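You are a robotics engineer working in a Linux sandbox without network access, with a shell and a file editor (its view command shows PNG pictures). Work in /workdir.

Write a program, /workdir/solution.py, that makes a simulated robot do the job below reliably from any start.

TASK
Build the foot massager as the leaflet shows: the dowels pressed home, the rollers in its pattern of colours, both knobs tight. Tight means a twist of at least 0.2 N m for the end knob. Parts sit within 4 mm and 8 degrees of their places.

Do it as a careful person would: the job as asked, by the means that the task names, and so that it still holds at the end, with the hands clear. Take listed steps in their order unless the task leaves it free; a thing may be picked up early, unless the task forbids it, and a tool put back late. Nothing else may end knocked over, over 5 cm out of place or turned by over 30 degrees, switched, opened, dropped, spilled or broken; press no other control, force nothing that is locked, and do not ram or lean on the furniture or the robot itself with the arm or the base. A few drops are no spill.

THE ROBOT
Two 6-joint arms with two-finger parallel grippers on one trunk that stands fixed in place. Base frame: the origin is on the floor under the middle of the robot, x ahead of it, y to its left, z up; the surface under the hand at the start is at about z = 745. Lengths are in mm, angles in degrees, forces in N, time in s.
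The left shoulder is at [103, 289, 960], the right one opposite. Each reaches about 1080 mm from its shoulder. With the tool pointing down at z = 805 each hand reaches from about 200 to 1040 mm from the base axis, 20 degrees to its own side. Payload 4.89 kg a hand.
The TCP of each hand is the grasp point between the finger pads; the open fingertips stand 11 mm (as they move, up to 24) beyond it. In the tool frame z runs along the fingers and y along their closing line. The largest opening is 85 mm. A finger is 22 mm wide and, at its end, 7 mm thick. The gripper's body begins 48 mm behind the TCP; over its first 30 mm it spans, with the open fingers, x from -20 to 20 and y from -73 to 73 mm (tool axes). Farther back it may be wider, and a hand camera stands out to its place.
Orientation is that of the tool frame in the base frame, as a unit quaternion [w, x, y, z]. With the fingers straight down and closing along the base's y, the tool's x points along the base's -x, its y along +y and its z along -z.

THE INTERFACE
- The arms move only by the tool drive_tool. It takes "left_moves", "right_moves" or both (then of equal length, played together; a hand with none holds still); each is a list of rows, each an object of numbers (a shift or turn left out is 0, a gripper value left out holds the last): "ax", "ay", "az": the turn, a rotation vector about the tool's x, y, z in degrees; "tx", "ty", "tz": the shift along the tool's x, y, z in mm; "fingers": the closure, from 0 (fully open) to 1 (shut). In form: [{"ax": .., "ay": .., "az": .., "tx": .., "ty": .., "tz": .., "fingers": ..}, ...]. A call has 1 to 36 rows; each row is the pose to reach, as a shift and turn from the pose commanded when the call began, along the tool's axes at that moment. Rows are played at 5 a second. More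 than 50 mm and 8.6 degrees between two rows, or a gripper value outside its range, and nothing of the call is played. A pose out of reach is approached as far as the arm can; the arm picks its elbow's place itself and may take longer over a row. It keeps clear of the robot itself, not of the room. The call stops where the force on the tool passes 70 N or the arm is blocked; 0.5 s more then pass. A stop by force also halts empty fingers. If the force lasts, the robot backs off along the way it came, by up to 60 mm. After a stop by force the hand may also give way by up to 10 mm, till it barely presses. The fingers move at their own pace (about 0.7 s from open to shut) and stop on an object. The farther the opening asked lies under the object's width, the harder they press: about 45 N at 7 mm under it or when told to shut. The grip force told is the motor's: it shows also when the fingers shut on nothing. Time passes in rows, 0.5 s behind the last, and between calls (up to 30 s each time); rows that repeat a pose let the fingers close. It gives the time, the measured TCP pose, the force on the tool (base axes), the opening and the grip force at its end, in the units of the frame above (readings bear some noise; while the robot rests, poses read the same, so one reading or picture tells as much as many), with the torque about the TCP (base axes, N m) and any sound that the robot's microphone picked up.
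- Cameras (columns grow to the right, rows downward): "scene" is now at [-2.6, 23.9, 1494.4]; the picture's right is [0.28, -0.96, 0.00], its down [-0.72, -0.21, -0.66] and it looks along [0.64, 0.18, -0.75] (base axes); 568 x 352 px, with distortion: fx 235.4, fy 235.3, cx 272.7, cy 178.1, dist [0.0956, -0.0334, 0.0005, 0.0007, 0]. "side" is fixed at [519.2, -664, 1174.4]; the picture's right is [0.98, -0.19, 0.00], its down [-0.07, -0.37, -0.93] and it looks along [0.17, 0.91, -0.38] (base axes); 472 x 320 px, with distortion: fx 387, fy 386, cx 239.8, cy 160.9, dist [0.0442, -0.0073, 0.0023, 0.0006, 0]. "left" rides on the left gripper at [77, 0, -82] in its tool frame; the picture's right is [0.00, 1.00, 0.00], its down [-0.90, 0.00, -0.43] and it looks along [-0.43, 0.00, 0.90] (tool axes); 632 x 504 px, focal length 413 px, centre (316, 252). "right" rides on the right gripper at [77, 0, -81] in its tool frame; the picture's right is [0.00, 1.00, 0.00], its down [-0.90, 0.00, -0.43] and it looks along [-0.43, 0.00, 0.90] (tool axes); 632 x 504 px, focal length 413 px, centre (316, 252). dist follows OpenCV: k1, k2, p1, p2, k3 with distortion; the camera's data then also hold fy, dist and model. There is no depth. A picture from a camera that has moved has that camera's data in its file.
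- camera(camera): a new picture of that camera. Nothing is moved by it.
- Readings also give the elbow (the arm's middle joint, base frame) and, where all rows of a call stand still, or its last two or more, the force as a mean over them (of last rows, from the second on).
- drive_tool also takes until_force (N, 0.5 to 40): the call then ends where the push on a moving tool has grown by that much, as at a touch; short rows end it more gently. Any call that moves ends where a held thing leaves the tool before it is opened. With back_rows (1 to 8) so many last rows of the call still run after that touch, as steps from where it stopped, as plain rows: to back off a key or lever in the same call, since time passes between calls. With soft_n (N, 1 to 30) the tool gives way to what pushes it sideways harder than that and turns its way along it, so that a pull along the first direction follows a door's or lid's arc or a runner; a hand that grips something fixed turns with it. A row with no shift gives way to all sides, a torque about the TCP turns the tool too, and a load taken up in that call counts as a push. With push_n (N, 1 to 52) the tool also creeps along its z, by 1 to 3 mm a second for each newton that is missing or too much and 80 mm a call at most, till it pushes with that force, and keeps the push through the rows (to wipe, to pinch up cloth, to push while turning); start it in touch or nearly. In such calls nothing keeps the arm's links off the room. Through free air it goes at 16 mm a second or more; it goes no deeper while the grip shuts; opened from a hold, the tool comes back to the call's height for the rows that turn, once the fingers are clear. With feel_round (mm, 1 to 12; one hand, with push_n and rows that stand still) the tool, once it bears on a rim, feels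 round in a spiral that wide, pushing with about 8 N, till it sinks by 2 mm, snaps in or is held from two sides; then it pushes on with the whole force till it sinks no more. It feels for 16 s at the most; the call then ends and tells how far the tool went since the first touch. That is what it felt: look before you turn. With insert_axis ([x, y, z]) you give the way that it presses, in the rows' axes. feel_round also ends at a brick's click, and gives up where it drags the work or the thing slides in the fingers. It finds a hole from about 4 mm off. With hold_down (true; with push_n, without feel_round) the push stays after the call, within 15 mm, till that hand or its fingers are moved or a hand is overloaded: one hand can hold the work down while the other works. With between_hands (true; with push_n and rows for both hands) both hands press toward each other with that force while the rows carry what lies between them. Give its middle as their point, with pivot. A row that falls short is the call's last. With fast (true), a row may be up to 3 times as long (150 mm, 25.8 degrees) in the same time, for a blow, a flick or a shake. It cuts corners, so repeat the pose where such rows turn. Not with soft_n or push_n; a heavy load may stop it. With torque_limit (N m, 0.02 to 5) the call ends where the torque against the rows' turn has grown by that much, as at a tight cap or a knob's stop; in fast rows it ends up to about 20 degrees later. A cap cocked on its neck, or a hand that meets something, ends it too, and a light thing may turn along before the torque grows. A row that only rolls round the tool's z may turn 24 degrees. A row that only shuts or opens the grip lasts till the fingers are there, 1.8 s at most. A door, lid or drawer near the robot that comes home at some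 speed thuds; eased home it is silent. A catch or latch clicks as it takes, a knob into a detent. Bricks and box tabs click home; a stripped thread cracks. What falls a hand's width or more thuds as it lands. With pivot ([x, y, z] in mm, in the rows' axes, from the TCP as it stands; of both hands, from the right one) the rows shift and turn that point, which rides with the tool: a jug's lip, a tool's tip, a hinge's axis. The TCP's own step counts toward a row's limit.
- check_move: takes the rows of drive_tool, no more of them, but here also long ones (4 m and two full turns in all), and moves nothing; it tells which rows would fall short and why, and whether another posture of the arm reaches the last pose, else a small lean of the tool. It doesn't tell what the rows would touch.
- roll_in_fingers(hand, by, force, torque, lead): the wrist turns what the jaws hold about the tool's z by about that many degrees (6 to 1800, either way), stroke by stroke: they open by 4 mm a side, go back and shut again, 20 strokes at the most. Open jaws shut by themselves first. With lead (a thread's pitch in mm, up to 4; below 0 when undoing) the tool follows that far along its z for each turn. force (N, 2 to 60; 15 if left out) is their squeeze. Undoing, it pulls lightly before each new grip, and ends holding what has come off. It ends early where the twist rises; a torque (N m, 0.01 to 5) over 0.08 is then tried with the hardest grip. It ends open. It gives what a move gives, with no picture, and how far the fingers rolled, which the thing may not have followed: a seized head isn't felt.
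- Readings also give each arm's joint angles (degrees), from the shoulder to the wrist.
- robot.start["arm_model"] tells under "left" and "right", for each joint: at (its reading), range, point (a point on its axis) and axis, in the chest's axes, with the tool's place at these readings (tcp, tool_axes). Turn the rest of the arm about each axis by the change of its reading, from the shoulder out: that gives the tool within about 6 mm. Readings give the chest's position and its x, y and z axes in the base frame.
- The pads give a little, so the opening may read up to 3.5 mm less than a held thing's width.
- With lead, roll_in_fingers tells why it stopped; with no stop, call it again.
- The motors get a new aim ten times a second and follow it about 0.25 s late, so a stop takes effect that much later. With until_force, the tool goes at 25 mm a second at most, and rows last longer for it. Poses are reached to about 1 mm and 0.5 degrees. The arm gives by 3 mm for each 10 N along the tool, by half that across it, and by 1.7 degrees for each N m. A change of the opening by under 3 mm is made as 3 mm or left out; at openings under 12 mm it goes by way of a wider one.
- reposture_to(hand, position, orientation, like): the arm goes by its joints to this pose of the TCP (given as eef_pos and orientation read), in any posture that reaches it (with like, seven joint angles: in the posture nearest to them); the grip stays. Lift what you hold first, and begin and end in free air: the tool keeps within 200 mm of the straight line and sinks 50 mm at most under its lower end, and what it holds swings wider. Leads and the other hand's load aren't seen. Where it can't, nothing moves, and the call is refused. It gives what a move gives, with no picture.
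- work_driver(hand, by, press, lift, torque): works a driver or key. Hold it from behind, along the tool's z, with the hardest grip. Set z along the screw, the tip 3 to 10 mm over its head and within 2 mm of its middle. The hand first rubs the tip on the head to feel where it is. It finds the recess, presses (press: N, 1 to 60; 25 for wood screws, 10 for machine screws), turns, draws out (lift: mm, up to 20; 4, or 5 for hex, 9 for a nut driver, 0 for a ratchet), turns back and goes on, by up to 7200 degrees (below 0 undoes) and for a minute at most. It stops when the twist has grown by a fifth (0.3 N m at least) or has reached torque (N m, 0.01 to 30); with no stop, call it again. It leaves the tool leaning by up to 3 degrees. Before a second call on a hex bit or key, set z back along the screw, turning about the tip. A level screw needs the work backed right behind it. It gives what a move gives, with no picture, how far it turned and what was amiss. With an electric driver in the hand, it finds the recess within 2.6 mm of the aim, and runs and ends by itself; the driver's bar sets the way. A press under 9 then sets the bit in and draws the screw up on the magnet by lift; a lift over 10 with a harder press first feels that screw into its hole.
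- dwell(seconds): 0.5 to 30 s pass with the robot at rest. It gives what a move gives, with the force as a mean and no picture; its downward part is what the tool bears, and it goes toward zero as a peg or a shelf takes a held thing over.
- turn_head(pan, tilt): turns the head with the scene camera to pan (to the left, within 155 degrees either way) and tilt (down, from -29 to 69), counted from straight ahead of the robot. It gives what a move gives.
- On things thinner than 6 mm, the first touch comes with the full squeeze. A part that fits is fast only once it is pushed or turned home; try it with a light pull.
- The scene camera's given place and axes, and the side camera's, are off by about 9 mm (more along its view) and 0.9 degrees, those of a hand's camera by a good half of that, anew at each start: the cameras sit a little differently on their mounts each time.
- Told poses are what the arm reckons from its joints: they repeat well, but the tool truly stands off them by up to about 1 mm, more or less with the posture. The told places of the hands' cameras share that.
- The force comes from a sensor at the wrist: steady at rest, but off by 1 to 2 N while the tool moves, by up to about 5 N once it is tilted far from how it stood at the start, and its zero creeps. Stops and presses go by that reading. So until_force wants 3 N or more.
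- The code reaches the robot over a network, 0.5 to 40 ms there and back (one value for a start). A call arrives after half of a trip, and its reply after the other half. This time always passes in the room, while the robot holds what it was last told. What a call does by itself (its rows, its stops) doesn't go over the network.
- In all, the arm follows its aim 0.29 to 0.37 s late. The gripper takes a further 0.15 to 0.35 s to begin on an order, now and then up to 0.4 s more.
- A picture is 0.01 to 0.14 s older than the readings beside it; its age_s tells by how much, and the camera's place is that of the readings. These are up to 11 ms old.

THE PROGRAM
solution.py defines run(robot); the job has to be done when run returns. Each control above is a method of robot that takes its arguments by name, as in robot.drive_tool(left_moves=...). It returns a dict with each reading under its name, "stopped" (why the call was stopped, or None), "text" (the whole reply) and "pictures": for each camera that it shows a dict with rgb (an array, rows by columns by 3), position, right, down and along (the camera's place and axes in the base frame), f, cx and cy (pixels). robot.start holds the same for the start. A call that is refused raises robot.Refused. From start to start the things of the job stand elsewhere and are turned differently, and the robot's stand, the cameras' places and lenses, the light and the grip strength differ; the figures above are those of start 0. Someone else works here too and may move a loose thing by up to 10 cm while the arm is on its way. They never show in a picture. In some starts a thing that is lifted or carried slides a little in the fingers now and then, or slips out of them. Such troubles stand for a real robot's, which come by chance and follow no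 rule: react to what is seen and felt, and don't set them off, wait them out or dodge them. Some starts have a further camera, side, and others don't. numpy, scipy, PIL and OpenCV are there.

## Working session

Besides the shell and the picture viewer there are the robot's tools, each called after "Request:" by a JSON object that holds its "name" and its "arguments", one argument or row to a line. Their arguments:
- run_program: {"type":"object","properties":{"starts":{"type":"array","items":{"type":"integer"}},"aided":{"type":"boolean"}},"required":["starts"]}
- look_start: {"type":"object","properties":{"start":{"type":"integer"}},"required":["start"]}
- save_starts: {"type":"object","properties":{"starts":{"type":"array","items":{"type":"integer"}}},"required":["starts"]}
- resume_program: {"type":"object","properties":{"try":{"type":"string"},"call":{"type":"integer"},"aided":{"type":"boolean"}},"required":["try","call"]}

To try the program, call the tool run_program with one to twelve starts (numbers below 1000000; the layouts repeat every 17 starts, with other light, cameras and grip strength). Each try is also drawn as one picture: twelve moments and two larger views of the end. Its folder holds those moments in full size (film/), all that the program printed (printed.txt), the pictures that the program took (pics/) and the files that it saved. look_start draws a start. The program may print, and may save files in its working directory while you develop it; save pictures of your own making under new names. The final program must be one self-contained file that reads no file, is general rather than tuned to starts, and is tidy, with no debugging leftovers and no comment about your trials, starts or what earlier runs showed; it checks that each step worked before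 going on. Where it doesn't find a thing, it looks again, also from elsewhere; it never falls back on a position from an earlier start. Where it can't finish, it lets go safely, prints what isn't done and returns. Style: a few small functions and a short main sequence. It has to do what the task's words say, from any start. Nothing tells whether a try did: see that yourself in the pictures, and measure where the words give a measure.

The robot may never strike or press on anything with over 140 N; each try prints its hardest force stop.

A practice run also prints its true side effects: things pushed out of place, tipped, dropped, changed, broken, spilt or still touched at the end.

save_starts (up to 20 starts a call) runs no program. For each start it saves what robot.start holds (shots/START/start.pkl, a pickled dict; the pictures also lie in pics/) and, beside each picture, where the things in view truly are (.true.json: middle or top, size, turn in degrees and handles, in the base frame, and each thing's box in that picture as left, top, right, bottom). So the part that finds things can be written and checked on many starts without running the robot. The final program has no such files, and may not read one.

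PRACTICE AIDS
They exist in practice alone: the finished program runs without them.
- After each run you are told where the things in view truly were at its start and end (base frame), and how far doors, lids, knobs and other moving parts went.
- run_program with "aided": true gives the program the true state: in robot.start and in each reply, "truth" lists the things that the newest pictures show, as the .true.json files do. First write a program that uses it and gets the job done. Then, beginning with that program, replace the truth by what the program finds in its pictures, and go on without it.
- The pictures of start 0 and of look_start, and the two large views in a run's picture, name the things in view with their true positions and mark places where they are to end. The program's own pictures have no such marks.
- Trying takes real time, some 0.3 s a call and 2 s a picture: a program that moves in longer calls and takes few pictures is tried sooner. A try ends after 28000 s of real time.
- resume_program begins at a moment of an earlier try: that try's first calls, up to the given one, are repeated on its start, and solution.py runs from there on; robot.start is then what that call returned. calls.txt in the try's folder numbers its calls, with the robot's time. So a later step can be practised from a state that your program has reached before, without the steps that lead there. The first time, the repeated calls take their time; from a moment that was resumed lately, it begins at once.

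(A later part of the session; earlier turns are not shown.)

```bash
cd /workdir && cat src/e_bench.py src/b_vision.py
```

```text
# ---------------------------------------------------------------- the workplace

Choice = namedtuple('Choice', 'cost tool')
TILTS = (0, -7, 7, -14, 14, -21, 21, -28, 28, -35, 35)


class Bench:
    """The table, the loose parts on it, and the massager as far as it is built."""

    def __init__(self, robot):
        self.robot = robot
        self.arms = [Arm(robot, 'left'), Arm(robot, 'right')]
        self.working = self.frame = self.strangers = None
        self.parts, self.fitted, self.surveys, self.holds_tried = [], [], 0, []
        scene = Picture(data := robot.start['pictures']['scene'], told_pose(data))
        self.table = find_table([scene], np.arange(-80, 80, 2)) @ pose((0, -25, 0))
        self.middle = kit_middle(scene, self.table)

    # What is where.

    def on_frame(self, part):
        """A fitted part, whose pose is kept relative to the frame, where it now is."""
        return Part(part.kind, self.frame.pose @ part.pose)

    def posts(self, ignoring=None):
        things = [part for part in self.parts if part is not ignoring] + [self.on_frame(part) for part in self.fitted]
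        posts = [post for part in things + [self.frame] for post in part.posts()]
        rods = [[*carry(self.frame.pose, (x, 0, 0))[:2], 6, TABLE + ROD_TOP] for x in RODS]
        return np.vstack([posts, rods, self.strangers])

    def seen_from_above(self, picture, frame, fitted, height):
        """A picture without what the pegs and the fitted parts hide of the frame at some height."""
        bodies = [cylinder(8, 0, ROD_TOP, x) for x in RODS] + [carry(part.pose, part.body(2)) for part in fitted]
        return picture.without(carry(frame, body.clip((-np.inf, -np.inf, height))) for body in bodies if body[:, 2].max() > height + 5)

    def fit_frame(self, pictures, guess, fitted, reaches=(12, 6, 3, 2)):
        """The frame's pose by its base and by what is uppermost on each peg, and the share of these that is seen."""
        outlines, uppermost = {BASE_TOP: list(KINDS['frame'].outlines), ROD_TOP: []}, {}
        for x in DOWELS + RODS:
            stack = [part for part in fitted if part.kind == 'rail' or part.place[0] == x]
            covers = [part for part in stack if part.kind not in ('dowel', 'knob')][-1:]
            covered = max([BASE_TOP] + [part.place[2] + part.height for part in covers])
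            uppermost.update(dict.fromkeys(covers, covered))
            pegs = [(6, covered, SHOULDER), (TIP, max(covered, SHOULDER), ROD_TOP)] if x in RODS else [(6, covered, DOWEL_TOP)] * bool(stack)
            outlines[ROD_TOP] += [(peg(radius, bottom - 1, top, radius / 4, x), ANY) for radius, bottom, top in pegs if top - bottom > 20]
            if x in DOWELS and stack and covered < DOWEL_TOP:
                outlines[ROD_TOP].append((circle(4, DOWEL_TOP, x), BRIGHT))
        for part, height in uppermost.items():
            outlines.setdefault(height, []).extend((carry(part.pose, body), cue) for body, cue in part.on_frame)
        views = [(self.seen_from_above(picture, guess, fitted, height), outlines[height])
                 for picture in pictures for height in outlines if outlines[height]]
        return locate(views, pose([*guess[:2, 3], TABLE], UP * yaw_of(guess)), (5, 5, .7, 0, 0, 3), reaches)

    def measure_frame(self, pictures, added=()):
        """Sets the frame's pose right, if it is seen about where it was."""
        fitted = self.fitted + list(added)
        found, share = self.fit_frame(pictures, self.frame.pose, fitted)
        if share < .6:
            roughly, _ = self.fit_frame(pictures, self.frame.pose, fitted, (36, 24, 12, 6))
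            found, share = max((found, share), self.fit_frame(pictures, roughly, fitted), key=lambda fit: fit[1])
        say('  frame', round(share, 2), show(inverse(self.frame.pose) @ found)[[0, 1, 2, 5]], 'truth', true_frame(found))  # DEV
        if share > .46:
            self.frame.pose = found
        return share > .46

    def costs(self, arm, tools, spheres, posts=np.zeros((0, 4)), reach=REACH):
        """How awkward each tool pose is when come at from above; infinite out of reach or in collision."""
        tools = np.array(tools)
        housing, stretch, roll = arm.posture(tools)
        centres = np.concatenate([spheres[:, :3] @ tools[:, :3, :3].swapaxes(1, 2) + tools[:, None, :3, 3], housing], 1)
        radii = np.r_[spheres[:, 3], 70, 60, 68]
        wall = -carry(inverse(self.table), centres)[..., 1] - radii
        distance = np.linalg.norm(posts[:, :2] - tools[:, :2, 3].mean(0), axis=1)
        posts = posts[distance < np.where(posts[:, 3] > TABLE + 100, 380, 220)]
        aside = np.linalg.norm(centres[:, :, None, :2] - posts[:, :2], axis=-1) - posts[:, 2]
        apart = np.hypot(np.maximum(aside, 0), np.maximum(centres[..., 2:] - posts[:, 3], 0)) - radii[:, None]
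        room = np.minimum(wall.min(1), apart.min((1, 2), initial=99))
        from_other_arm = np.linalg.norm(housing - arm.base * (1, -1, 1), axis=-1).min(1)
        possible = (room > 1) & (stretch < reach) & (stretch > 260) & (abs(roll) < 165) & (from_other_arm > 380)
        cost = 2 * np.maximum(12 - room, 0) + .3 * np.maximum(stretch - 770, 0) + .02 * abs(roll)
        return np.where(possible, cost, np.inf)

    def best_pose(self, arm, part, tilt, where, view_height, posts):
        """The best way to hold a part at a pose with that tilt, turned as its shape allows."""
        yaws = yaw_of(where) + np.arange(0, 360, part.symmetry)
        tools = np.array([pose(place_of(where), UP * yaw) for yaw in yaws]) @ inverse(grip_on(part, tilt))
        above = [raised(tool, view_height - tool[2, 3]) for tool in tools]
        spheres = hand_spheres(part.width + 14)
        cost = self.costs(arm, tools, spheres, posts) + self.costs(arm, above, spheres, reach=REACH + 35 * (part.kind == 'rail'))
        return Choice(cost.min() + abs(tilt) / 2, tools[cost.argmin()])

    # Looking.

    def use(self, arm):
        """Gets the other arm out of the way."""
        for idle in self.arms:
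            if idle is not arm and self.working in (idle, None):
                self.park(idle)
        self.working = arm
        return arm

    def park(self, arm):
        """Takes a hand up beside the head, where the other arm passes under it."""
        yaws = yaw_of(self.table) + arm.sign * np.arange(10, -61, -10)
        tools = [tool_pose(arm.base + 240 * heading(yaw) + 460 * UP, yaw, 0) for yaw in yaws]
        arm.travel(tools[np.argmin(self.costs(arm, tools, arm.spheres()) + np.arange(len(tools)))])

    def view(self, arm, point, yaw, height=TABLE + 335):
        """A picture of a point from high above, as near to looking along yaw as the arm can."""
        ways = list(product(range(-60, 61, 15), range(0, -36, -7), (0, 60, 120)))
        tools = [viewpoint(point - short * heading(yaw + turn), yaw + turn, tilt, height) for turn, tilt, short in ways]
        cost = self.costs(arm, tools, arm.spheres()) + abs(np.array(ways)) @ (.4, 1, .5)
        if np.isfinite(cost.min()):
            self.use(arm).travel(tools[cost.argmin()], None if arm.held else 85)
            return arm.look()

    def sweep(self):
        """Each arm's pictures of its half of the kit; they are taken from elsewhere each time."""
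        turn, shift = ((0, 0), (25, 40), (-25, -40), (45, -20), (-45, 20))[self.surveys % 5]
        self.surveys += 1
        views = {}
        for arm in self.arms:
            spots = [(depth, min(self.middle + arm.sign * along + shift, -130), 0)
                     for depth, alongs in ((110, (390, 190, -10)), (330, (-10, 190, 390))) for along in alongs]
            taken = [self.view(arm, spot, yaw_of(self.table) + turn) for spot in carry(self.table, spots)]
            views[arm] = [picture for picture in taken if picture]
        return views

    def survey(self):
        """Finds the frame and all loose parts anew; the first time also the cameras' mounts and the table's edges."""
        views = self.sweep()
        pictures = sum(views.values(), [])
        if self.strangers is None:
            for arm in self.arms:
                arm.mount, arm.mount_error = calibrate(views[arm], arm.mount, self.table, self.middle), 1.5
            self.table = find_table(pictures, yaw_of(self.table) + np.arange(-2, 2.1, .5))
        self.find_planks(Survey(pictures, self.table, self.middle))
        chart = Survey([self.seen_from_above(picture, self.frame.pose, self.fitted, BASE_TOP) for picture in pictures],
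                       self.table, self.middle)
        self.parts += chart.loose_parts([self.frame] + self.parts)
        self.strangers = chart.strangers([self.frame] + self.parts)
        self.map = chart  # DEV

    def find_planks(self, chart):
        """The frame is the plank that has its rods; another one is the rail."""
        planks, fits = list(islice(chart.candidates('frame', [], .6), 3)), []
        for plank in planks:
            plank.confirmed(chart.showing(plank))
            if heading(yaw_of(plank.pose)) @ self.table[:3, 1] < 0:
                plank.pose = plank.pose @ pose(turn=UP * 180)
            fits.append((*self.fit_frame(chart.showing(plank), plank.pose, self.fitted), plank))
        say('  planks', [(place_of(f[0]), round(f[1], 2)) for f in fits])  # DEV
        found, share, frame = max(fits, key=lambda fit: fit[1], default=(None, 0, None))
        rails = [Part('rail', plank.pose) for plank in planks if plank is not frame]
        rails = [rail for rail in rails if rail.confirmed(chart.showing(rail))]
        if share < .5 or not (rails or self.fitted):
            raise Setback('the frame and the rail were not both found')
        self.frame, self.parts = Part('frame', found), rails[:1]


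# ---------------------------------------------------------------- pictures

def told_pose(data):
    camera = pose(data['position'])
    camera[:3, :3] = np.column_stack([data['right'], data['down'], data['along']])
    return camera


class Picture:
    """A camera picture with its pose and its colours relative to the green table top."""

    def __init__(self, data, mount, tool=pose()):
        self.data, self.tool, self.pose = data, tool, tool @ mount
        self.rgb = cv2.GaussianBlur(data['rgb'].astype('f4'), (0, 0), .8)
        red, green, blue = cv2.split(cv2.GaussianBlur(self.rgb, (0, 0), .9) + 3)
        warm, cold = np.log(red / green), np.log(blue / green)
        lit = (green > np.percentile(green, 30)) & (cold < .15)
        top = lit & (warm < np.percentile(warm[lit], 8) + .07)
        self.warm, self.cold = warm - np.median(warm[top]), cold - np.median(cold[top])
        self.light = green / np.median(green[top])
        around = cv2.morphologyEx(np.minimum(self.light, 1), cv2.MORPH_CLOSE, np.ones((61, 61)))
        self.table = ((self.warm < .11) & (self.cold < .2) & (self.light > .5 * around)).astype('f4')
        self.shown = np.ones_like(self.table)

    def pixels(self, points):
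        """Where points given in the camera's own frame appear."""
        ray = points[..., :2] / np.maximum(points[..., 2:], 1)
        if 'dist' in self.data:
            square = np.minimum((ray ** 2).sum(-1, keepdims=True), 2.2)
            ray = ray * (1 + self.data['dist'][0] * square + self.data['dist'][1] * square ** 2)
        return ray * self.data['f'] + [self.data['cx'] - .5, self.data['cy'] - .5]

    def project(self, points):
        return self.pixels(carry(inverse(self.pose), points))

    def at(self, layer, points):
        return sample(layer, self.project(points))

    def without(self, bodies):
        """The same picture, with what lies in line with some convex bodies marked as not shown."""
        masked = copy(self)
        masked.shown = self.shown.copy()
        for body in bodies:
            cv2.fillConvexPoly(masked.shown, cv2.convexHull(self.project(body).clip(-9000, 9000).astype('i4')), 0)
        return masked


def sample(layer, pixels, how=cv2.INTER_LINEAR):
    return cv2.remap(layer, np.atleast_2d(pixels).reshape(-1, pixels.shape[-2], 2).astype('f4'), None, how)


# An outline is a convex body with the mix of red, green and blue that is greater inside than around it.
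BRIGHT, HOLE, DARK, WARM, GREEN, ANY = (1, 0, 0), (-1, 0, 0), (0, -1, 0), (2, -2, 0), (-2, 2, 0), None
Edge = namedtuple('Edge', 'points normals pixels tried')


def trace(picture, in_camera, body, cue, reach):
    """Finds the edge of a body within some pixels of where it is expected."""
    corners = picture.pixels(carry(in_camera, body))
    ring = cv2.convexHull(corners.astype('f4'), returnPoints=False)[:, 0]
    ring = np.r_[ring, ring[0]]
    way = np.r_[0, np.cumsum(np.linalg.norm(np.diff(corners[ring], axis=0), axis=1))]
    stops = np.linspace(0, way[-1], int(np.clip(way[-1] / 2.5, 16, 240)), endpoint=False)
    side = np.searchsorted(way, stops, 'right') - 1
    share = ((stops - way[side]) / np.diff(way)[side])[:, None]
    points = body[ring[side]] * (1 - share) + body[ring[side + 1]] * share
    normals = np.diff(corners[ring], axis=0)[side, ::-1] * [1, -1] / np.diff(way)[side, None]
    steps = np.arange(-reach - 1.5, reach + 1.6, .5)
    expected = picture.pixels(carry(in_camera, points))
    lines = expected[:, None] + normals[:, None] * steps[:, None]
    rgb = sample(picture.rgb, lines, cv2.INTER_CUBIC)
    fall = (rgb[:, :-4] - rgb[:, 4:]) / (rgb.mean((1, 2), keepdims=True) + 10)
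    fall = fall @ cue if cue else np.linalg.norm(fall, axis=2) / 1.5
    low, mid, high = fall[:, :-2], fall[:, 1:-1], fall[:, 2:]
    peaks = mid * (mid > .08) * (mid >= low) * (mid >= high) * np.exp(-.5 * (steps[3:-3] / reach) ** 2)
    best = np.arange(len(stops)), peaks.argmax(1)
    offset = steps[3:-3][best[1]] + .25 * (low - high)[best] / np.minimum((low + high - 2 * mid)[best], -1e-6)
    shown = sample(picture.shown, lines, cv2.INTER_NEAREST).all(1)
    good = shown & (peaks[best] > 0)
    return Edge(points[good], normals[good], (expected + normals * offset[:, None])[good], shown.sum())


def fit(views, placing, spread, reaches):
    """Fits unknowns of the given spread, so that the outlines of each (picture, outlines) meet its edges.

    placing(unknowns) gives the pose of each view's outlines in its camera.
    Returns the unknowns and, for each view and outline, how many edge points agree and how many were tried.
    """
    spread = np.array(spread, float)
    x = np.zeros(len(spread))

    def misses(x):
        return [[((picture.pixels(carry(placed, edge.points)) - edge.pixels) * edge.normals).sum(1) for edge in found]
                for (picture, _), placed, found in zip(views, placing(x * spread), edges)]

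    def cost(x):
        miss = np.concatenate([part for view in misses(x) for part in view]) * 4 / reach
        return np.r_[np.sign(miss) * np.sqrt(np.log1p(miss ** 2)), 2 * x]

    for reach in reaches:
        edges = [[trace(picture, placed, body, cue, reach) for body, cue in outlines]
                 for (picture, outlines), placed in zip(views, placing(x * spread))]
        x = least_squares(cost, x, method='lm', xtol=1e-4, ftol=1e-4).x
    return x * spread, [np.array([[(abs(miss) < 1.3).sum(), edge.tried] for miss, edge in zip(*view)])
                        for view in zip(misses(x), edges)]


def locate(views, guess, spread, reaches=(8, 4, 2)):
    """Refines a pose (spread: shift and turn in its own axes); also tells what share of its outlines is seen."""
    if not views:
        return guess, 0
    free = np.flatnonzero(spread)
    cameras = [inverse(picture.pose) for picture, _ in views]

    def moved(x):
        change = np.zeros(6)
        change[free] = x
        return guess @ pose(change[:3], change[3:])

    x, counts = fit(views, lambda x: cameras @ moved(x), np.array(spread)[free], reaches)
    agreed, tried = np.vstack(counts).sum(0)
    return moved(x), agreed / max(tried, 30)
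```

```bash
cd /workdir && cat src/c_parts.py; cat devlog.py chk.sh rp.py ed.py
```

```text
# ---------------------------------------------------------------- the parts

# A part is held where its axis, at grip_height, crosses the pads so far behind the fingertips.
# It can be held alike at every turn by its symmetry.
Kind = namedtuple('Kind', 'length width height grip_height pad symmetry outlines in_hand on_frame')


def peg(radius, bottom, top, chamfer, x=0):
    return np.vstack([cylinder(radius, bottom + chamfer, top - chamfer, x), cylinder(radius - chamfer, bottom, top, x)])


def roller(height, radius):
    body = np.vstack([cylinder(18.3, 0, height), cylinder(radius, 3.6, height - 3.6)])
    bore = circle(6.5, height - 1.1), HOLE
    return Kind(39, 39, height, height - 10, 10, 15, [(body, WARM), bore], [(body, ANY), bore], [(circle(18.3, height), ANY)])


def plank(*holes):
    top = slab(226, 54, 20, 16)
    rims, whole = [circle(radius, 16, x) for radius, places in holes for x in places], (np.vstack([top, top - 16 * UP]), WARM)
    dark, green = ([(rim, cue) for rim in rims] for cue in (HOLE, GREEN))
    return Kind(226, 54, 16, 13, 10, 180, [(top, BRIGHT)] + dark, [whole] + green, [whole] + dark)


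KNOB = np.vstack([cylinder(14.3, 0, 19), circle(12.5, 21), circle(5, 23)])
KINDS = {
    'frame': plank((6.2, DOWELS)), 'rail': plank((6.8, DOWELS), (4.8, RODS)),
    'stand': Kind(100, 50, 27, 0, 0, 180, [(slab(100, 50, 5, 27), BRIGHT)], [], []),
    'dowel': Kind(12, 12, 143, 127, 16, 15, *([(peg(6, bottom, 143, 2), ANY)] for bottom in (22, 0, 8))),
    'knob': Kind(28, 28, 22, 15, 10, 15, *([(KNOB, cue)] for cue in (DARK, ANY, ANY))),
    'ribbed': roller(40, 20.2), 'red': roller(30, 19.5), 'brown': roller(30, 19.5),
}
CELL = 2.5


def toppled(kind, quarters):
    """The pose of a round part that has fallen over by quarter turns, its top toward x."""
    upright = KINDS[kind]
    middle = (upright.width if quarters == 1 else upright.height) / 2
    return pose(UP * middle, (0, 90 * quarters, 0)) @ pose(-UP * upright.height / 2)


def fallen_kind(kind, quarters):
    _, width, height = KINDS[kind][:3]
    body, cue = (KINDS[kind] if kind == 'knob' else roller(height, width / 2)).outlines[0]
    outlines = [[(carry(toppled(kind, quarters), body), cue)]] * 3
    if quarters == 2:
        return Kind(width, width, height, height / 2, 7, 15, *outlines)
    return Kind(height, width, width, width / 2, 7, 360 if kind == 'knob' else 180, *outlines)


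class Part:
    """A part at a pose; fallen counts the quarter turns by which it is not upright."""

    def __init__(self, kind, where, fallen=0):
        self.kind, self.pose, self.fallen, self.share = kind, where, fallen, 0
        vars(self).update((fallen_kind(kind, fallen) if fallen else KINDS[kind])._asdict())
        self.oblong = self.length != self.width

    @property
    def place(self):
        return place_of(self.pose)

    def body(self, margin):
        if not self.oblong:
            return cylinder(self.width / 2 + margin, -margin, self.height + margin)
        return np.vstack([slab(self.length + 2 * margin, self.width + 2 * margin, 10, z) for z in (0, self.height)])

    def spine(self):
        """Points along the middle of the underside."""
        half = max(self.length - self.width, 0) / 2
        return np.outer(np.linspace(-half, half, 1 + int(half / 10)), (1, 0, 0))

    def posts(self):
        """The part as upright cylinders: x, y, radius, top."""
        radius = self.width / 2 + 3 * self.oblong
        return [[x, y, radius, z + self.height] for x, y, z in carry(self.pose, self.spine())]

    def colour(self, pictures):
        """The colour of the part's top. A sheen pales it, so the warmest view decides on red."""
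        ring = carry(self.pose, circle(min(12, .3 * self.width), self.height))
        tones = np.median([[picture.at(layer, ring) for layer in (picture.warm, picture.cold, picture.light)]
                           for picture in pictures], axis=(2, 3))
        warm, cold, light = np.median(tones, 0)
        if tones[:, 0].max() > .7:
            return 'red' if cold > -.2 else 'other'
        if light - 3 * cold > 1.07 and .2 < warm < .48 and cold < -.05:
            return 'wood'
        return 'other' if abs(cold) > .27 or light > .9 else 'brown' if warm > .29 else 'black'

    def confirmed(self, pictures, reaches=(8, 4, 2)):
        """Sets the pose right by the part's edges in pictures, if enough of them are there."""
        spread = (5, 5, 0, 0, 0, self.oblong * (15 if self.fallen else 3))
        found, self.share = locate([(picture, self.outlines) for picture in pictures], self.pose, spread, reaches)
        if self.share > .52:
            self.pose = found
        return bool(self.share > .52)


def grid(table, depths, alongs, z=0):
    return carry(table, np.stack(np.meshgrid(depths, alongs, [z], indexing='ij'), -1)[:, :, 0])


def find_table(pictures, yaws):
    """The pose of the table's front left corner: x runs to the back, y to the left, where the wall is."""
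    depths, alongs = np.arange(100, 1400, 5.), np.arange(-1200, 1200, 5.)
    layers = [(picture, picture.table * picture.shown, np.minimum(picture.light, 1) ** 2) for picture in pictures]

    def front(yaw):
        points = grid(pose(UP * TABLE, UP * yaw), depths, alongs)
        green = np.max([picture.at(table * light, points) for picture, table, light in layers], 0).sum(1)
        rise = green[3:] - green[:-3]
        return rise.max(), yaw, depths[rise.argmax()] + 7.5

    _, yaw, depth = max(map(front, yaws))
    level = pose(UP * TABLE, UP * yaw)
    points = grid(level, depth + np.arange(15, 400, 5.), alongs)
    green = np.max([picture.at(table, points) for picture, table, _ in layers], 0).mean(0)
    drop = green[:-3] - green[3:] + np.convolve(green, np.r_[-np.ones(20), np.ones(20)] / 20, 'same')[2:-1]
    return level @ pose((depth, alongs[drop.argmax()] + 7.5, 0))


def kit_middle(picture, table):
    """How far along the table the wooden things lie."""
    alongs = np.arange(-1800, 0, 5.)
    points = grid(table, np.arange(20, 420, 5.), alongs, 16)
    wood = (picture.at(picture.warm, points) > .3) & (picture.at(picture.cold, points) < -.1)
    return np.median(alongs[np.nonzero(wood)[1]])


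def outside(points, length, width):
    """How far points lie outside a disc or a rounded oblong."""
    radius = width / 2 if length == width else 14
    beyond = abs(points[..., :2]) - [length / 2 - radius, width / 2 - radius]
    return np.linalg.norm(np.maximum(beyond, 0), axis=-1) - radius


def footprint(length, width, yaw):
    """A map template that rewards something solid of that size with bare table around it."""
    steps = np.arange(-(size := int(length / 2 / CELL) + 6), size + 1) * CELL
    gap = outside(grid(pose(turn=-UP * yaw), steps, steps), length, width)
    inside, around = (gap < -2) & (gap > -12), (gap > 3) & (gap < 10)
    return (inside / inside.sum() - around / around.sum()).astype('f4')


class Survey:
    """A top view of the table, made from several pictures."""

    def __init__(self, pictures, table, middle):
        self.pictures, self.yaw = pictures, yaw_of(table)
        self.points = grid(table, np.arange(0, 560, CELL), np.arange(middle - 620, min(middle + 620, 0), CELL))
        self.seen = np.any([picture.at(picture.shown, self.points) > .99 for picture in pictures], 0)

    def solid(self, height):
        """The cells where no picture shows bare table, neither at its level nor through that height."""
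        bare = [picture.at(picture.table * picture.shown, self.points + UP * z) > .5
                for picture in self.pictures for z in (0, height)]
        return self.seen & ~np.any(bare, 0)

    def beside(self, part):
        """How far each cell lies outside a part."""
        return outside(carry(inverse(part.pose), self.points), part.length, part.width)

    def candidates(self, kind, known, least=.55):
        """Parts of a kind where its footprint fits the map, clear of known parts, the best fit first."""
        length, width, height = KINDS[kind][:3]
        solid, yaws = self.solid(height - 3).astype('f4'), range(0, 180, 3) if length > width else [0]
        scores = np.array([cv2.filter2D(solid, -1, footprint(length, width, yaw), borderType=cv2.BORDER_CONSTANT)
                           for yaw in yaws])
        for part in known:
            scores[:, self.beside(part) < width / 2 - 4] = 0
        while scores.max() > least:
            turn, row, column = np.unravel_index(scores.argmax(), scores.shape)
            part = Part(kind, pose(self.points[row, column], UP * (self.yaw + yaws[turn])))
            scores[:, self.beside(part) < width / 2 - 4] = 0
            if self.showing(part):
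                yield part

    def showing(self, part):
        top = carry(part.pose, circle(10, part.height))
        return [picture for picture in self.pictures if picture.at(picture.shown, top).mean() > .7]

    def loose_parts(self, planks):
        parts = []
        for stand in self.candidates('stand', planks):
            if stand.colour(self.showing(stand)) == 'wood' and stand.confirmed(self.showing(stand)):
                dowels = [Part('dowel', stand.pose @ pose((x, 0, 4))) for x in (-27, 27)]
                parts = [stand] + [dowel for dowel in dowels if dowel.confirmed(self.showing(stand))]
                break
        for shape, kinds in (('red', {'red': 'red', 'brown': 'brown', 'wood': 'ribbed'}), ('knob', {'black': 'knob'})):
            for found in self.candidates(shape, planks + parts):
                kind = kinds.get(found.colour(self.showing(found)))
                if kind and (part := self.as_it_lies(kind, found.pose)):
                    parts.append(part)
        return parts

    def as_it_lies(self, kind, where):
        """A round part at about a place, upright or fallen over, whichever fits the pictures best; or None."""
        upright = Part(kind, where)
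        pictures = self.showing(upright)
        parts = [upright] * upright.confirmed(pictures)
        if upright.share < .8:
            guesses = [Part(kind, where @ pose(turn=UP * yaw), 1) for yaw in range(0, fallen_kind(kind, 1).symmetry, 30)]
            guesses += [Part(kind, where, 2)] * (kind == 'knob')
            parts += [part for part in guesses if part.confirmed(pictures, (8, 4, 2, 2)) and part.share > upright.share + .08]
        parts = [part for part in parts if kind != 'knob' or part.share > .62]
        return max(parts, key=lambda part: part.share, default=None)

    def strangers(self, parts):
        """Whatever else stands on the table, as upright cylinders. Broad things are leaflets, which lean back."""
        solid = self.solid(13) & np.all([self.beside(part) > 16 for part in parts], 0)
        solid = cv2.morphologyEx(solid.astype('u1'), cv2.MORPH_OPEN, np.ones((5, 5)))
        broad = cv2.dilate(cv2.erode(solid | ~self.seen, np.ones((30, 30))), np.ones((34, 34)))
        slope = np.minimum(8 + 1.8 * CELL * cv2.distanceTransform(broad, cv2.DIST_L2, 3), 280)
        tops = TABLE + np.where(broad, slope, np.where(self.solid(45), 125, 40))
        posts = np.dstack([self.points[..., :2], np.full(tops.shape, 5.), tops])
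        return posts[::4, ::4][solid[::4, ::4] > 0]


def open_fingers(pictures, mount):
    """What stays the same in a hand's pictures, with the outlines of the open finger pads."""
    steady = dict(pictures[0].data, rgb=np.percentile([picture.data['rgb'] for picture in pictures], 70, axis=0))
    knuckles = [box((-15, 15), (side * inner, side * 80), (front, -60))
                for side in (1, -1) for inner, front in ((38, -22), (54, 2))]
    tip = [(sign * (8 + 2.8 * math.cos(a)), 8 + 2.8 * math.sin(a)) for a in np.linspace(0, 1.57, 5) for sign in (1, -1)]
    pads = [(np.array([[x, side * y, z] for x, z in tip + [(10.8, -26), (-10.8, -26)] for y in (42.75, 49.3)]), DARK)
            for side in (1, -1)]
    return Picture(steady, mount).without(knuckles), pads


def remount(pictures, mount):
    for picture in pictures:
        picture.pose = picture.tool @ mount
    return mount


def calibrate(pictures, mount, table, middle):
    """How a hand camera truly sits on its tool, from the planks' edges and those of its own open fingers."""
    fingers = open_fingers(pictures, mount)
    shift, _ = fit([fingers], lambda x: [inverse(mount @ pose(x))], (8, 8, 12), (45, 30, 15, 6))
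    mount = remount(pictures, mount @ pose(shift))
    chart = Survey(pictures, table, middle)
    planks = [plank for plank in chart.candidates('frame', [], .5) if plank.colour(chart.showing(plank)) == 'wood'][:2]
    sights = [(picture, n) for picture in pictures for n, plank in enumerate(planks)
              if picture.at(picture.shown, carry(plank.pose, plank.outlines[0][0])).mean() > .45]
    if len(sights) < 2:
        raise Setback('a hand camera saw too little to be calibrated')
    in_tool = np.array([inverse(picture.tool) @ planks[n].pose for picture, n in sights])

    def placing(x):
        shifts = np.array([pose((dx, dy, x[6]), UP * yaw) for dx, dy, yaw in x[7:].reshape(-1, 3)])
        return inverse(mount @ pose(x[:3], x[3:6])) @ np.r_[[pose()], in_tool @ shifts[[n for _, n in sights]]]

    views = [fingers] + [(picture, planks[n].outlines) for picture, n in sights]
    x, counts = fit(views, placing, [3, 3, 3, .8, .8, .8, 1] + [10, 10, 2] * len(planks), (16, 12, 6, 3, 2))
    agreed, tried = np.sum([count.sum(0) for count in counts], 0)
    say('  calib', len(planks), len(sights), shift.round(1), x.round(1), round(agreed / tried, 2), counts[0].sum(0))  # DEV
    if agreed < .6 * tried:
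        raise Setback('a hand camera could not be calibrated')
    return remount(pictures, mount @ pose(x[:3], x[3:6]))


# ---- dev logging
import pickle, time, traceback
LOG = open('log.txt', 'w')
def say(*a): print(*a, file=LOG, flush=True)
np.set_printoptions(suppress=True, precision=2, linewidth=250)
def show(T): return np.r_[T[:3, 3], Rotation.from_matrix(T[:3, :3]).as_rotvec(degrees=True)].round(1)
def true_frame(T):
    for t in REC.truth or []:
        if 'frame' in t['name']: return np.r_[T[:2, 3] - t['centre'][:2], wrap(2 * (yaw_of(T) - t['yaw'])) / 2].round(1)
class Recorder:
    def __init__(s, robot):
        s.r, s.start, s.Refused, s.calls, s.truth, s.t = robot, robot.start, robot.Refused, [], None, 0
    def __getattr__(s, name):
        def call(**kw):
            o = getattr(s.r, name)(**kw); rec = dict(o); s.t = o.get('t', s.t)
            if o.get('truth'): s.truth = o['truth']
            if o.get('pictures'):
                rec['pictures'] = {k: dict(p, rgb=cv2.imencode('.png', p['rgb'], [cv2.IMWRITE_PNG_COMPRESSION, 1])[1]) for k, p in o['pictures'].items()}
            s.calls.append((name, kw, rec))
            if o.get('heard') or (o.get('stopped') and 'as much as was asked' not in o['stopped']): say('   !', len(s.calls), round(s.t), name, o.get('heard'), (o.get('stopped') or '')[:120])
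            for k in o:
                if 'leant' in k or 'out of reach' in k: say('   ! leant/reach', len(s.calls), k, str(o[k])[:100])
            return o
        return call
real_run = run
def run(robot):
    global REC
    REC = Recorder(robot)
    try: real_run(REC)
    except Exception: say(traceback.format_exc()); print('CRASH')
    finally: pickle.dump((robot.start, REC.calls), open('calls.pkl', 'wb'))
#!/bin/sh
# chk.sh RUN: troubles in each try of a run
for d in /workdir/runs/$1_*; do echo "== $(basename $d): $(grep -c STEP $d/log.txt) steps"; grep -E "SETBACK|JAMMED|Error|thud|crack|blocked|leant|unseen" $d/log.txt | cut -c1-130; done
# replay helper: python3 -i / import; runs the current src against a recorded run, keeping pictures
from dev import *
def calls(run,a=0,b=None):
    r=Replay(run)
    for n,(name,kw,o) in list(enumerate(r.calls,1))[a-1 if a else 0:b]:
        side='left' if 'left_moves' in kw else 'right' if 'right_moves' in kw else None
        if not side: print(n,name,kw); continue
        rows=kw[side+'_moves']; opt={k:v for k,v in kw.items() if 'moves' not in k}
        print(n,o['t'],side[0],len(rows),{k:round(v,1) for k,v in rows[-1].items() if abs(v)>.05},opt,o[side+'_eef_pos'],o[side+'_force'],o[side+'_moment'],o[side+'_finger_gap'],(o['stopped'] or '')[:70],o.get('heard') or '')
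if __name__=='__main__': calls(sys.argv[1],*map(int,sys.argv[2:]))
def sub(f,a,b,new):
    s=open(f).read(); i=s.index(a); j=s.index(b,i) if b else len(s); open(f,'w').write(s[:i]+new+s[j:])
def rep(f,a,b):
    s=open(f).read(); assert a in s,a; open(f,'w').write(s.replace(a,b))
A,B,C,D,E,F=['/workdir/src/'+n+'.py' for n in 'a_head b_vision c_parts d_arm e_bench f_job'.split()]
```

```bash
cd /workdir; ls runs/026_start35; ls runs
```

```text
calls.pkl
calls.txt
film
film.png
log.txt
pics
printed.txt
solution.py
002_start0
003_start0
003_start1
004_start0
004_start10
004_start11
004_start12
004_start2
004_start3
004_start4
004_start5
004_start6
004_start7
004_start8
004_start9
005_start0
006_start0
007_start0
008_start0
009_start0
010_start1
010_start12
010_start16
010_start9
011_start0
012_start0
013_start0
014_start0
015_start0
016_start1
016_start12
016_start16
016_start9
017_start16
018_start19
018_start20
018_start21
018_start26
018_start29
018_start33
019_start10
019_start11
019_start5
019_start6
019_start7
019_start8
020_start13
020_start14
020_start15
020_start6
020_start8
021_start0
021_start2
021_start3
021_start9
022_start0
022_start2
022_start3
022_start9
023_start1
023_start2
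023_start3
023_start9
024_start14
025_start14
026_start34
026_start35
026_start36
026_start37
026_start38
026_start43
026_start46
026_start50
```

```bash
cd /workdir && sed -n '/STEP rail/,/STEP knob/p' runs/026_start35/log.txt | cut -c1-170
```

```text
STEP rail [  0.   0. 138.] call 338 t 572.6
 cost [8. 2.]
 pick rail [ 910.25 -342.15  745.  ] right [40. -0.]
  seen 0.91 [-0.06 -3.53  0.  ]
  gap 54.0 [ 0.2  0.3 -0.3  0.3 -0.1 -0.1]
  grip rail 0.81 [ 0.3  0.1 -1.4  0.  -0.7  0.1]
  grip rail 0.74 [ 0.3  0.1 -1.6 -0.1 -0.7  0. ]
  grip rail 0.82 [ 0.3  0.1 -1.5  0.1 -0.7  0.2]
  grip rail 0.8 [ 0.3  0.1 -1.5  0.2 -0.7  0.2]
  frame 0.69 [ 0.3  0.4 -0.3 -0.3] truth None
 put [45. -0.] at [ 672.56 -331.1   882.89]
  try True [-0.   0.3 23.9  0.9 -0.1 -0.1] z 161.8 [ 0.2 -0.5 -0.4]
  grip rail 0.87 [ 0.4  0.  -1.5  0.2 -0.5  0.1]
  try True [ 0.5 -0.3 24.8  0.3 -0.5 -0.1] z 162.7 [0.3 0.  0.7]
  grip rail 0.85 [ 0.4  0.1 -1.5  0.2 -0.6  0.1]
  try True [ 0.2 -0.3 23.2  0.6  0.1 -0.1] z 161.1 [ 0.6  0.7 -0.6]
  grip rail 0.88 [ 0.4  0.1 -1.5  0.3 -0.5  0.1]
  try True [-0.2  0.1 25.1  1.  -0.6 -0.1] z 163.0 [ 0.3 -0.2  1.9]
  grip rail 0.86 [ 0.4  0.1 -1.5  0.3 -0.5  0.1]
  try True [-0.   0.8 24.3  0.8 -0.2 -0.1] z 162.2 [-0.7 -1.   0.3]
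  grip rail 0.86 [ 0.4  0.1 -1.5  0.3 -0.6  0.1]
  try True [-0.3  0.2 25.4  0.7  0.1 -0.1] z 163.3 [ 0.9 -0.4  0. ]
  grip rail 0.92 [ 0.3  0.1 -1.5  0.1 -0.7  0.1]
  try True [-0.2 -0.4 25.4  0.2 -0.   0. ] z 163.3 [ 0.4 -0.2 -0.7]
  grip rail 0.85 [ 0.3  0.1 -1.5  0.1 -0.9  0.1]
  try True [-0.   0.  25.   0.6 -0.2  0.1] z 162.9 [ 0.8 -1.1  2. ]
  grip rail 0.85 [ 0.3  0.1 -1.4  0.1 -1.1  0.1]
  try True [ 0.2  0.  24.9 -0.1 -0.5  0.2] z 162.8 [ 0.1 -1.   0.4]
  grip rail 0.86 [ 0.3  0.1 -1.4  0.  -1.2  0.1]
SETBACK 405 a rail part would not go on
  grip rail 0.93 [ 0.3  0.1 -1.4  0.1 -1.2  0.2]
  grip rail 0.92 [ 0.3  0.1 -1.4  0.2 -1.2  0.2]
  grip rail 0.84 [ 0.2  0.1 -1.4  0.2 -1.1  0.2]
  grip rail 0.84 [ 0.2  0.1 -1.2  0.1 -1.2  0.1]
  grip rail 0.76 [ 0.3  0.1 -1.4  0.1 -1.   0.1]
  grip rail 0.91 [ 0.3  0.1 -1.3  0.1 -1.2  0.2]
  planks [(array([ 672.61, -330.85,  744.96]), np.float64(0.8))]
  survey {'stand': 1, 'knob': 2}
  grip rail 0.83 [ 0.2  0.1 -1.7  0.  -0.9  0.1]
  grip rail 0.78 [ 0.3  0.1 -1.5  0.  -1.2  0.1]
  grip rail 0.77 [ 0.3  0.1 -1.4  0.1 -1.3  0.2]
  grip rail 0.81 [ 0.2  0.1 -1.5  0.2 -1.2  0.2]
  frame 0.71 [-0.8 -0.3 -0.4 -0.3] truth None
 put [46. -0.] at [ 672.23 -331.6   882.52]
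  try True [-0.1 -0.4 24.6  0.6 -0.1  0. ] z 162.1 [-0.2 -1.9 -0.7]
  grip rail 0.88 [ 0.3  0.1 -1.4  0.2 -1.3  0.2]
  try True [ 0.4 -0.1 25.4  0.6 -0.4 -0. ] z 163.0 [ 0.4 -0.7  1.9]
  grip rail 0.92 [ 0.3  0.1 -1.4  0.2 -1.5  0.2]
  try True [ 0.4  0.  23.9  0.3  0.1 -0. ] z 161.4 [ 1.8  0.4 -0.8]
  grip rail 0.85 [ 0.2  0.1 -1.4  0.2 -1.4  0.2]
  try True [-0.  -0.1 25.4  0.8 -0.6  0.2] z 162.9 [ 0.4 -0.6  2.4]
  grip rail 0.9 [ 0.3  0.1 -1.4  0.2 -1.4  0.2]
  try True [-0.1 -0.1 25.5  0.6 -0.1  0.2] z 163.0 [-0.5 -1.3  2. ]
  grip rail 0.85 [ 0.3  0.1 -1.5  0.2 -1.5  0.2]
  try True [ 0.2 -0.2 22.1  0.4  0.2 -0.4] z 159.6 [ 0.4 -0.8 -0.5]
  try True [-0.1 -0.4 16.3  0.5  0.3 -0.2] z 153.8 [ 0.8 -0.1  3.2]
  grip rail 0.84 [ 0.8  0.1 -1.1  0.2  3.8  0.1]
  try True [-0.  -0.7 26.2  0.3  0.   0.2] z 163.7 [0.3 0.2 1.2]
  grip rail 0.87 [ 0.8  0.1 -1.   0.2  3.8  0.1]
  try True [ 0.4  0.3 26.3  0.6 -0.  -0. ] z 163.8 [-0.3 -0.7 -0.1]
  grip rail 0.87 [ 0.8  0.1 -1.   0.1  3.8  0.1]
  try True [-0.1 -0.2 25.2  0.4 -0.5 -0.2] z 162.8 [-0.2 -0.4  0.1]
  grip rail 0.82 [ 0.8  0.1 -1.1  0.1  3.7  0.1]
SETBACK 494 a rail part would not go on
  grip rail 0.95 [ 0.8  0.1 -1.1  0.   3.8  0. ]
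  grip rail 0.95 [ 0.8  0.1 -1.  -0.   3.9  0. ]
  grip rail 0.9 [ 0.8  0.1 -1.1 -0.1  3.9  0.1]
  grip rail 0.85 [ 0.8 -0.  -0.9 -0.1  3.7 -0. ]
  grip rail 0.87 [ 0.7  0.2 -1.  -0.   3.8  0.1]
  grip rail 0.97 [ 0.8  0.1 -1.  -0.   3.9  0.1]
  planks [(array([ 672.49, -330.31,  744.1 ]), np.float64(0.72))]
  survey {'stand': 1, 'knob': 2}
  grip rail 0.77 [ 0.8  0.1 -1.3 -0.1  3.9  0.1]
  grip rail 0.78 [ 0.8  0.1 -1.1 -0.2  3.7  0.1]
  grip rail 0.76 [ 0.8  0.1 -1.1 -0.1  3.7  0.2]
  grip rail 0.76 [ 0.8  0.1 -1.1 -0.1  3.7  0.1]
  frame 0.68 [-1.7 -0.3  0.4 -0.1] truth None
 put [46. -0.] at [ 671.54 -331.76  882.45]
  try True [ 0.  -0.2 -0.8  0.3 -0.5 -0.1] z 136.7 [-0.7 -1.6  1.8]
  try False [ 0.1 -0.3 -0.8 -0.  -0.5 -0.1] z 136.7 [-1.1 -1.5  6. ]
  frame 1.0 [ 0.4 -0.4 -0.7 -0. ] truth None
  on 1.0 [ 0.   0.  -0.1  0.   0.  -0. ]
STEP knob [ 81.   0. 154.] call 541 t 831.7
```

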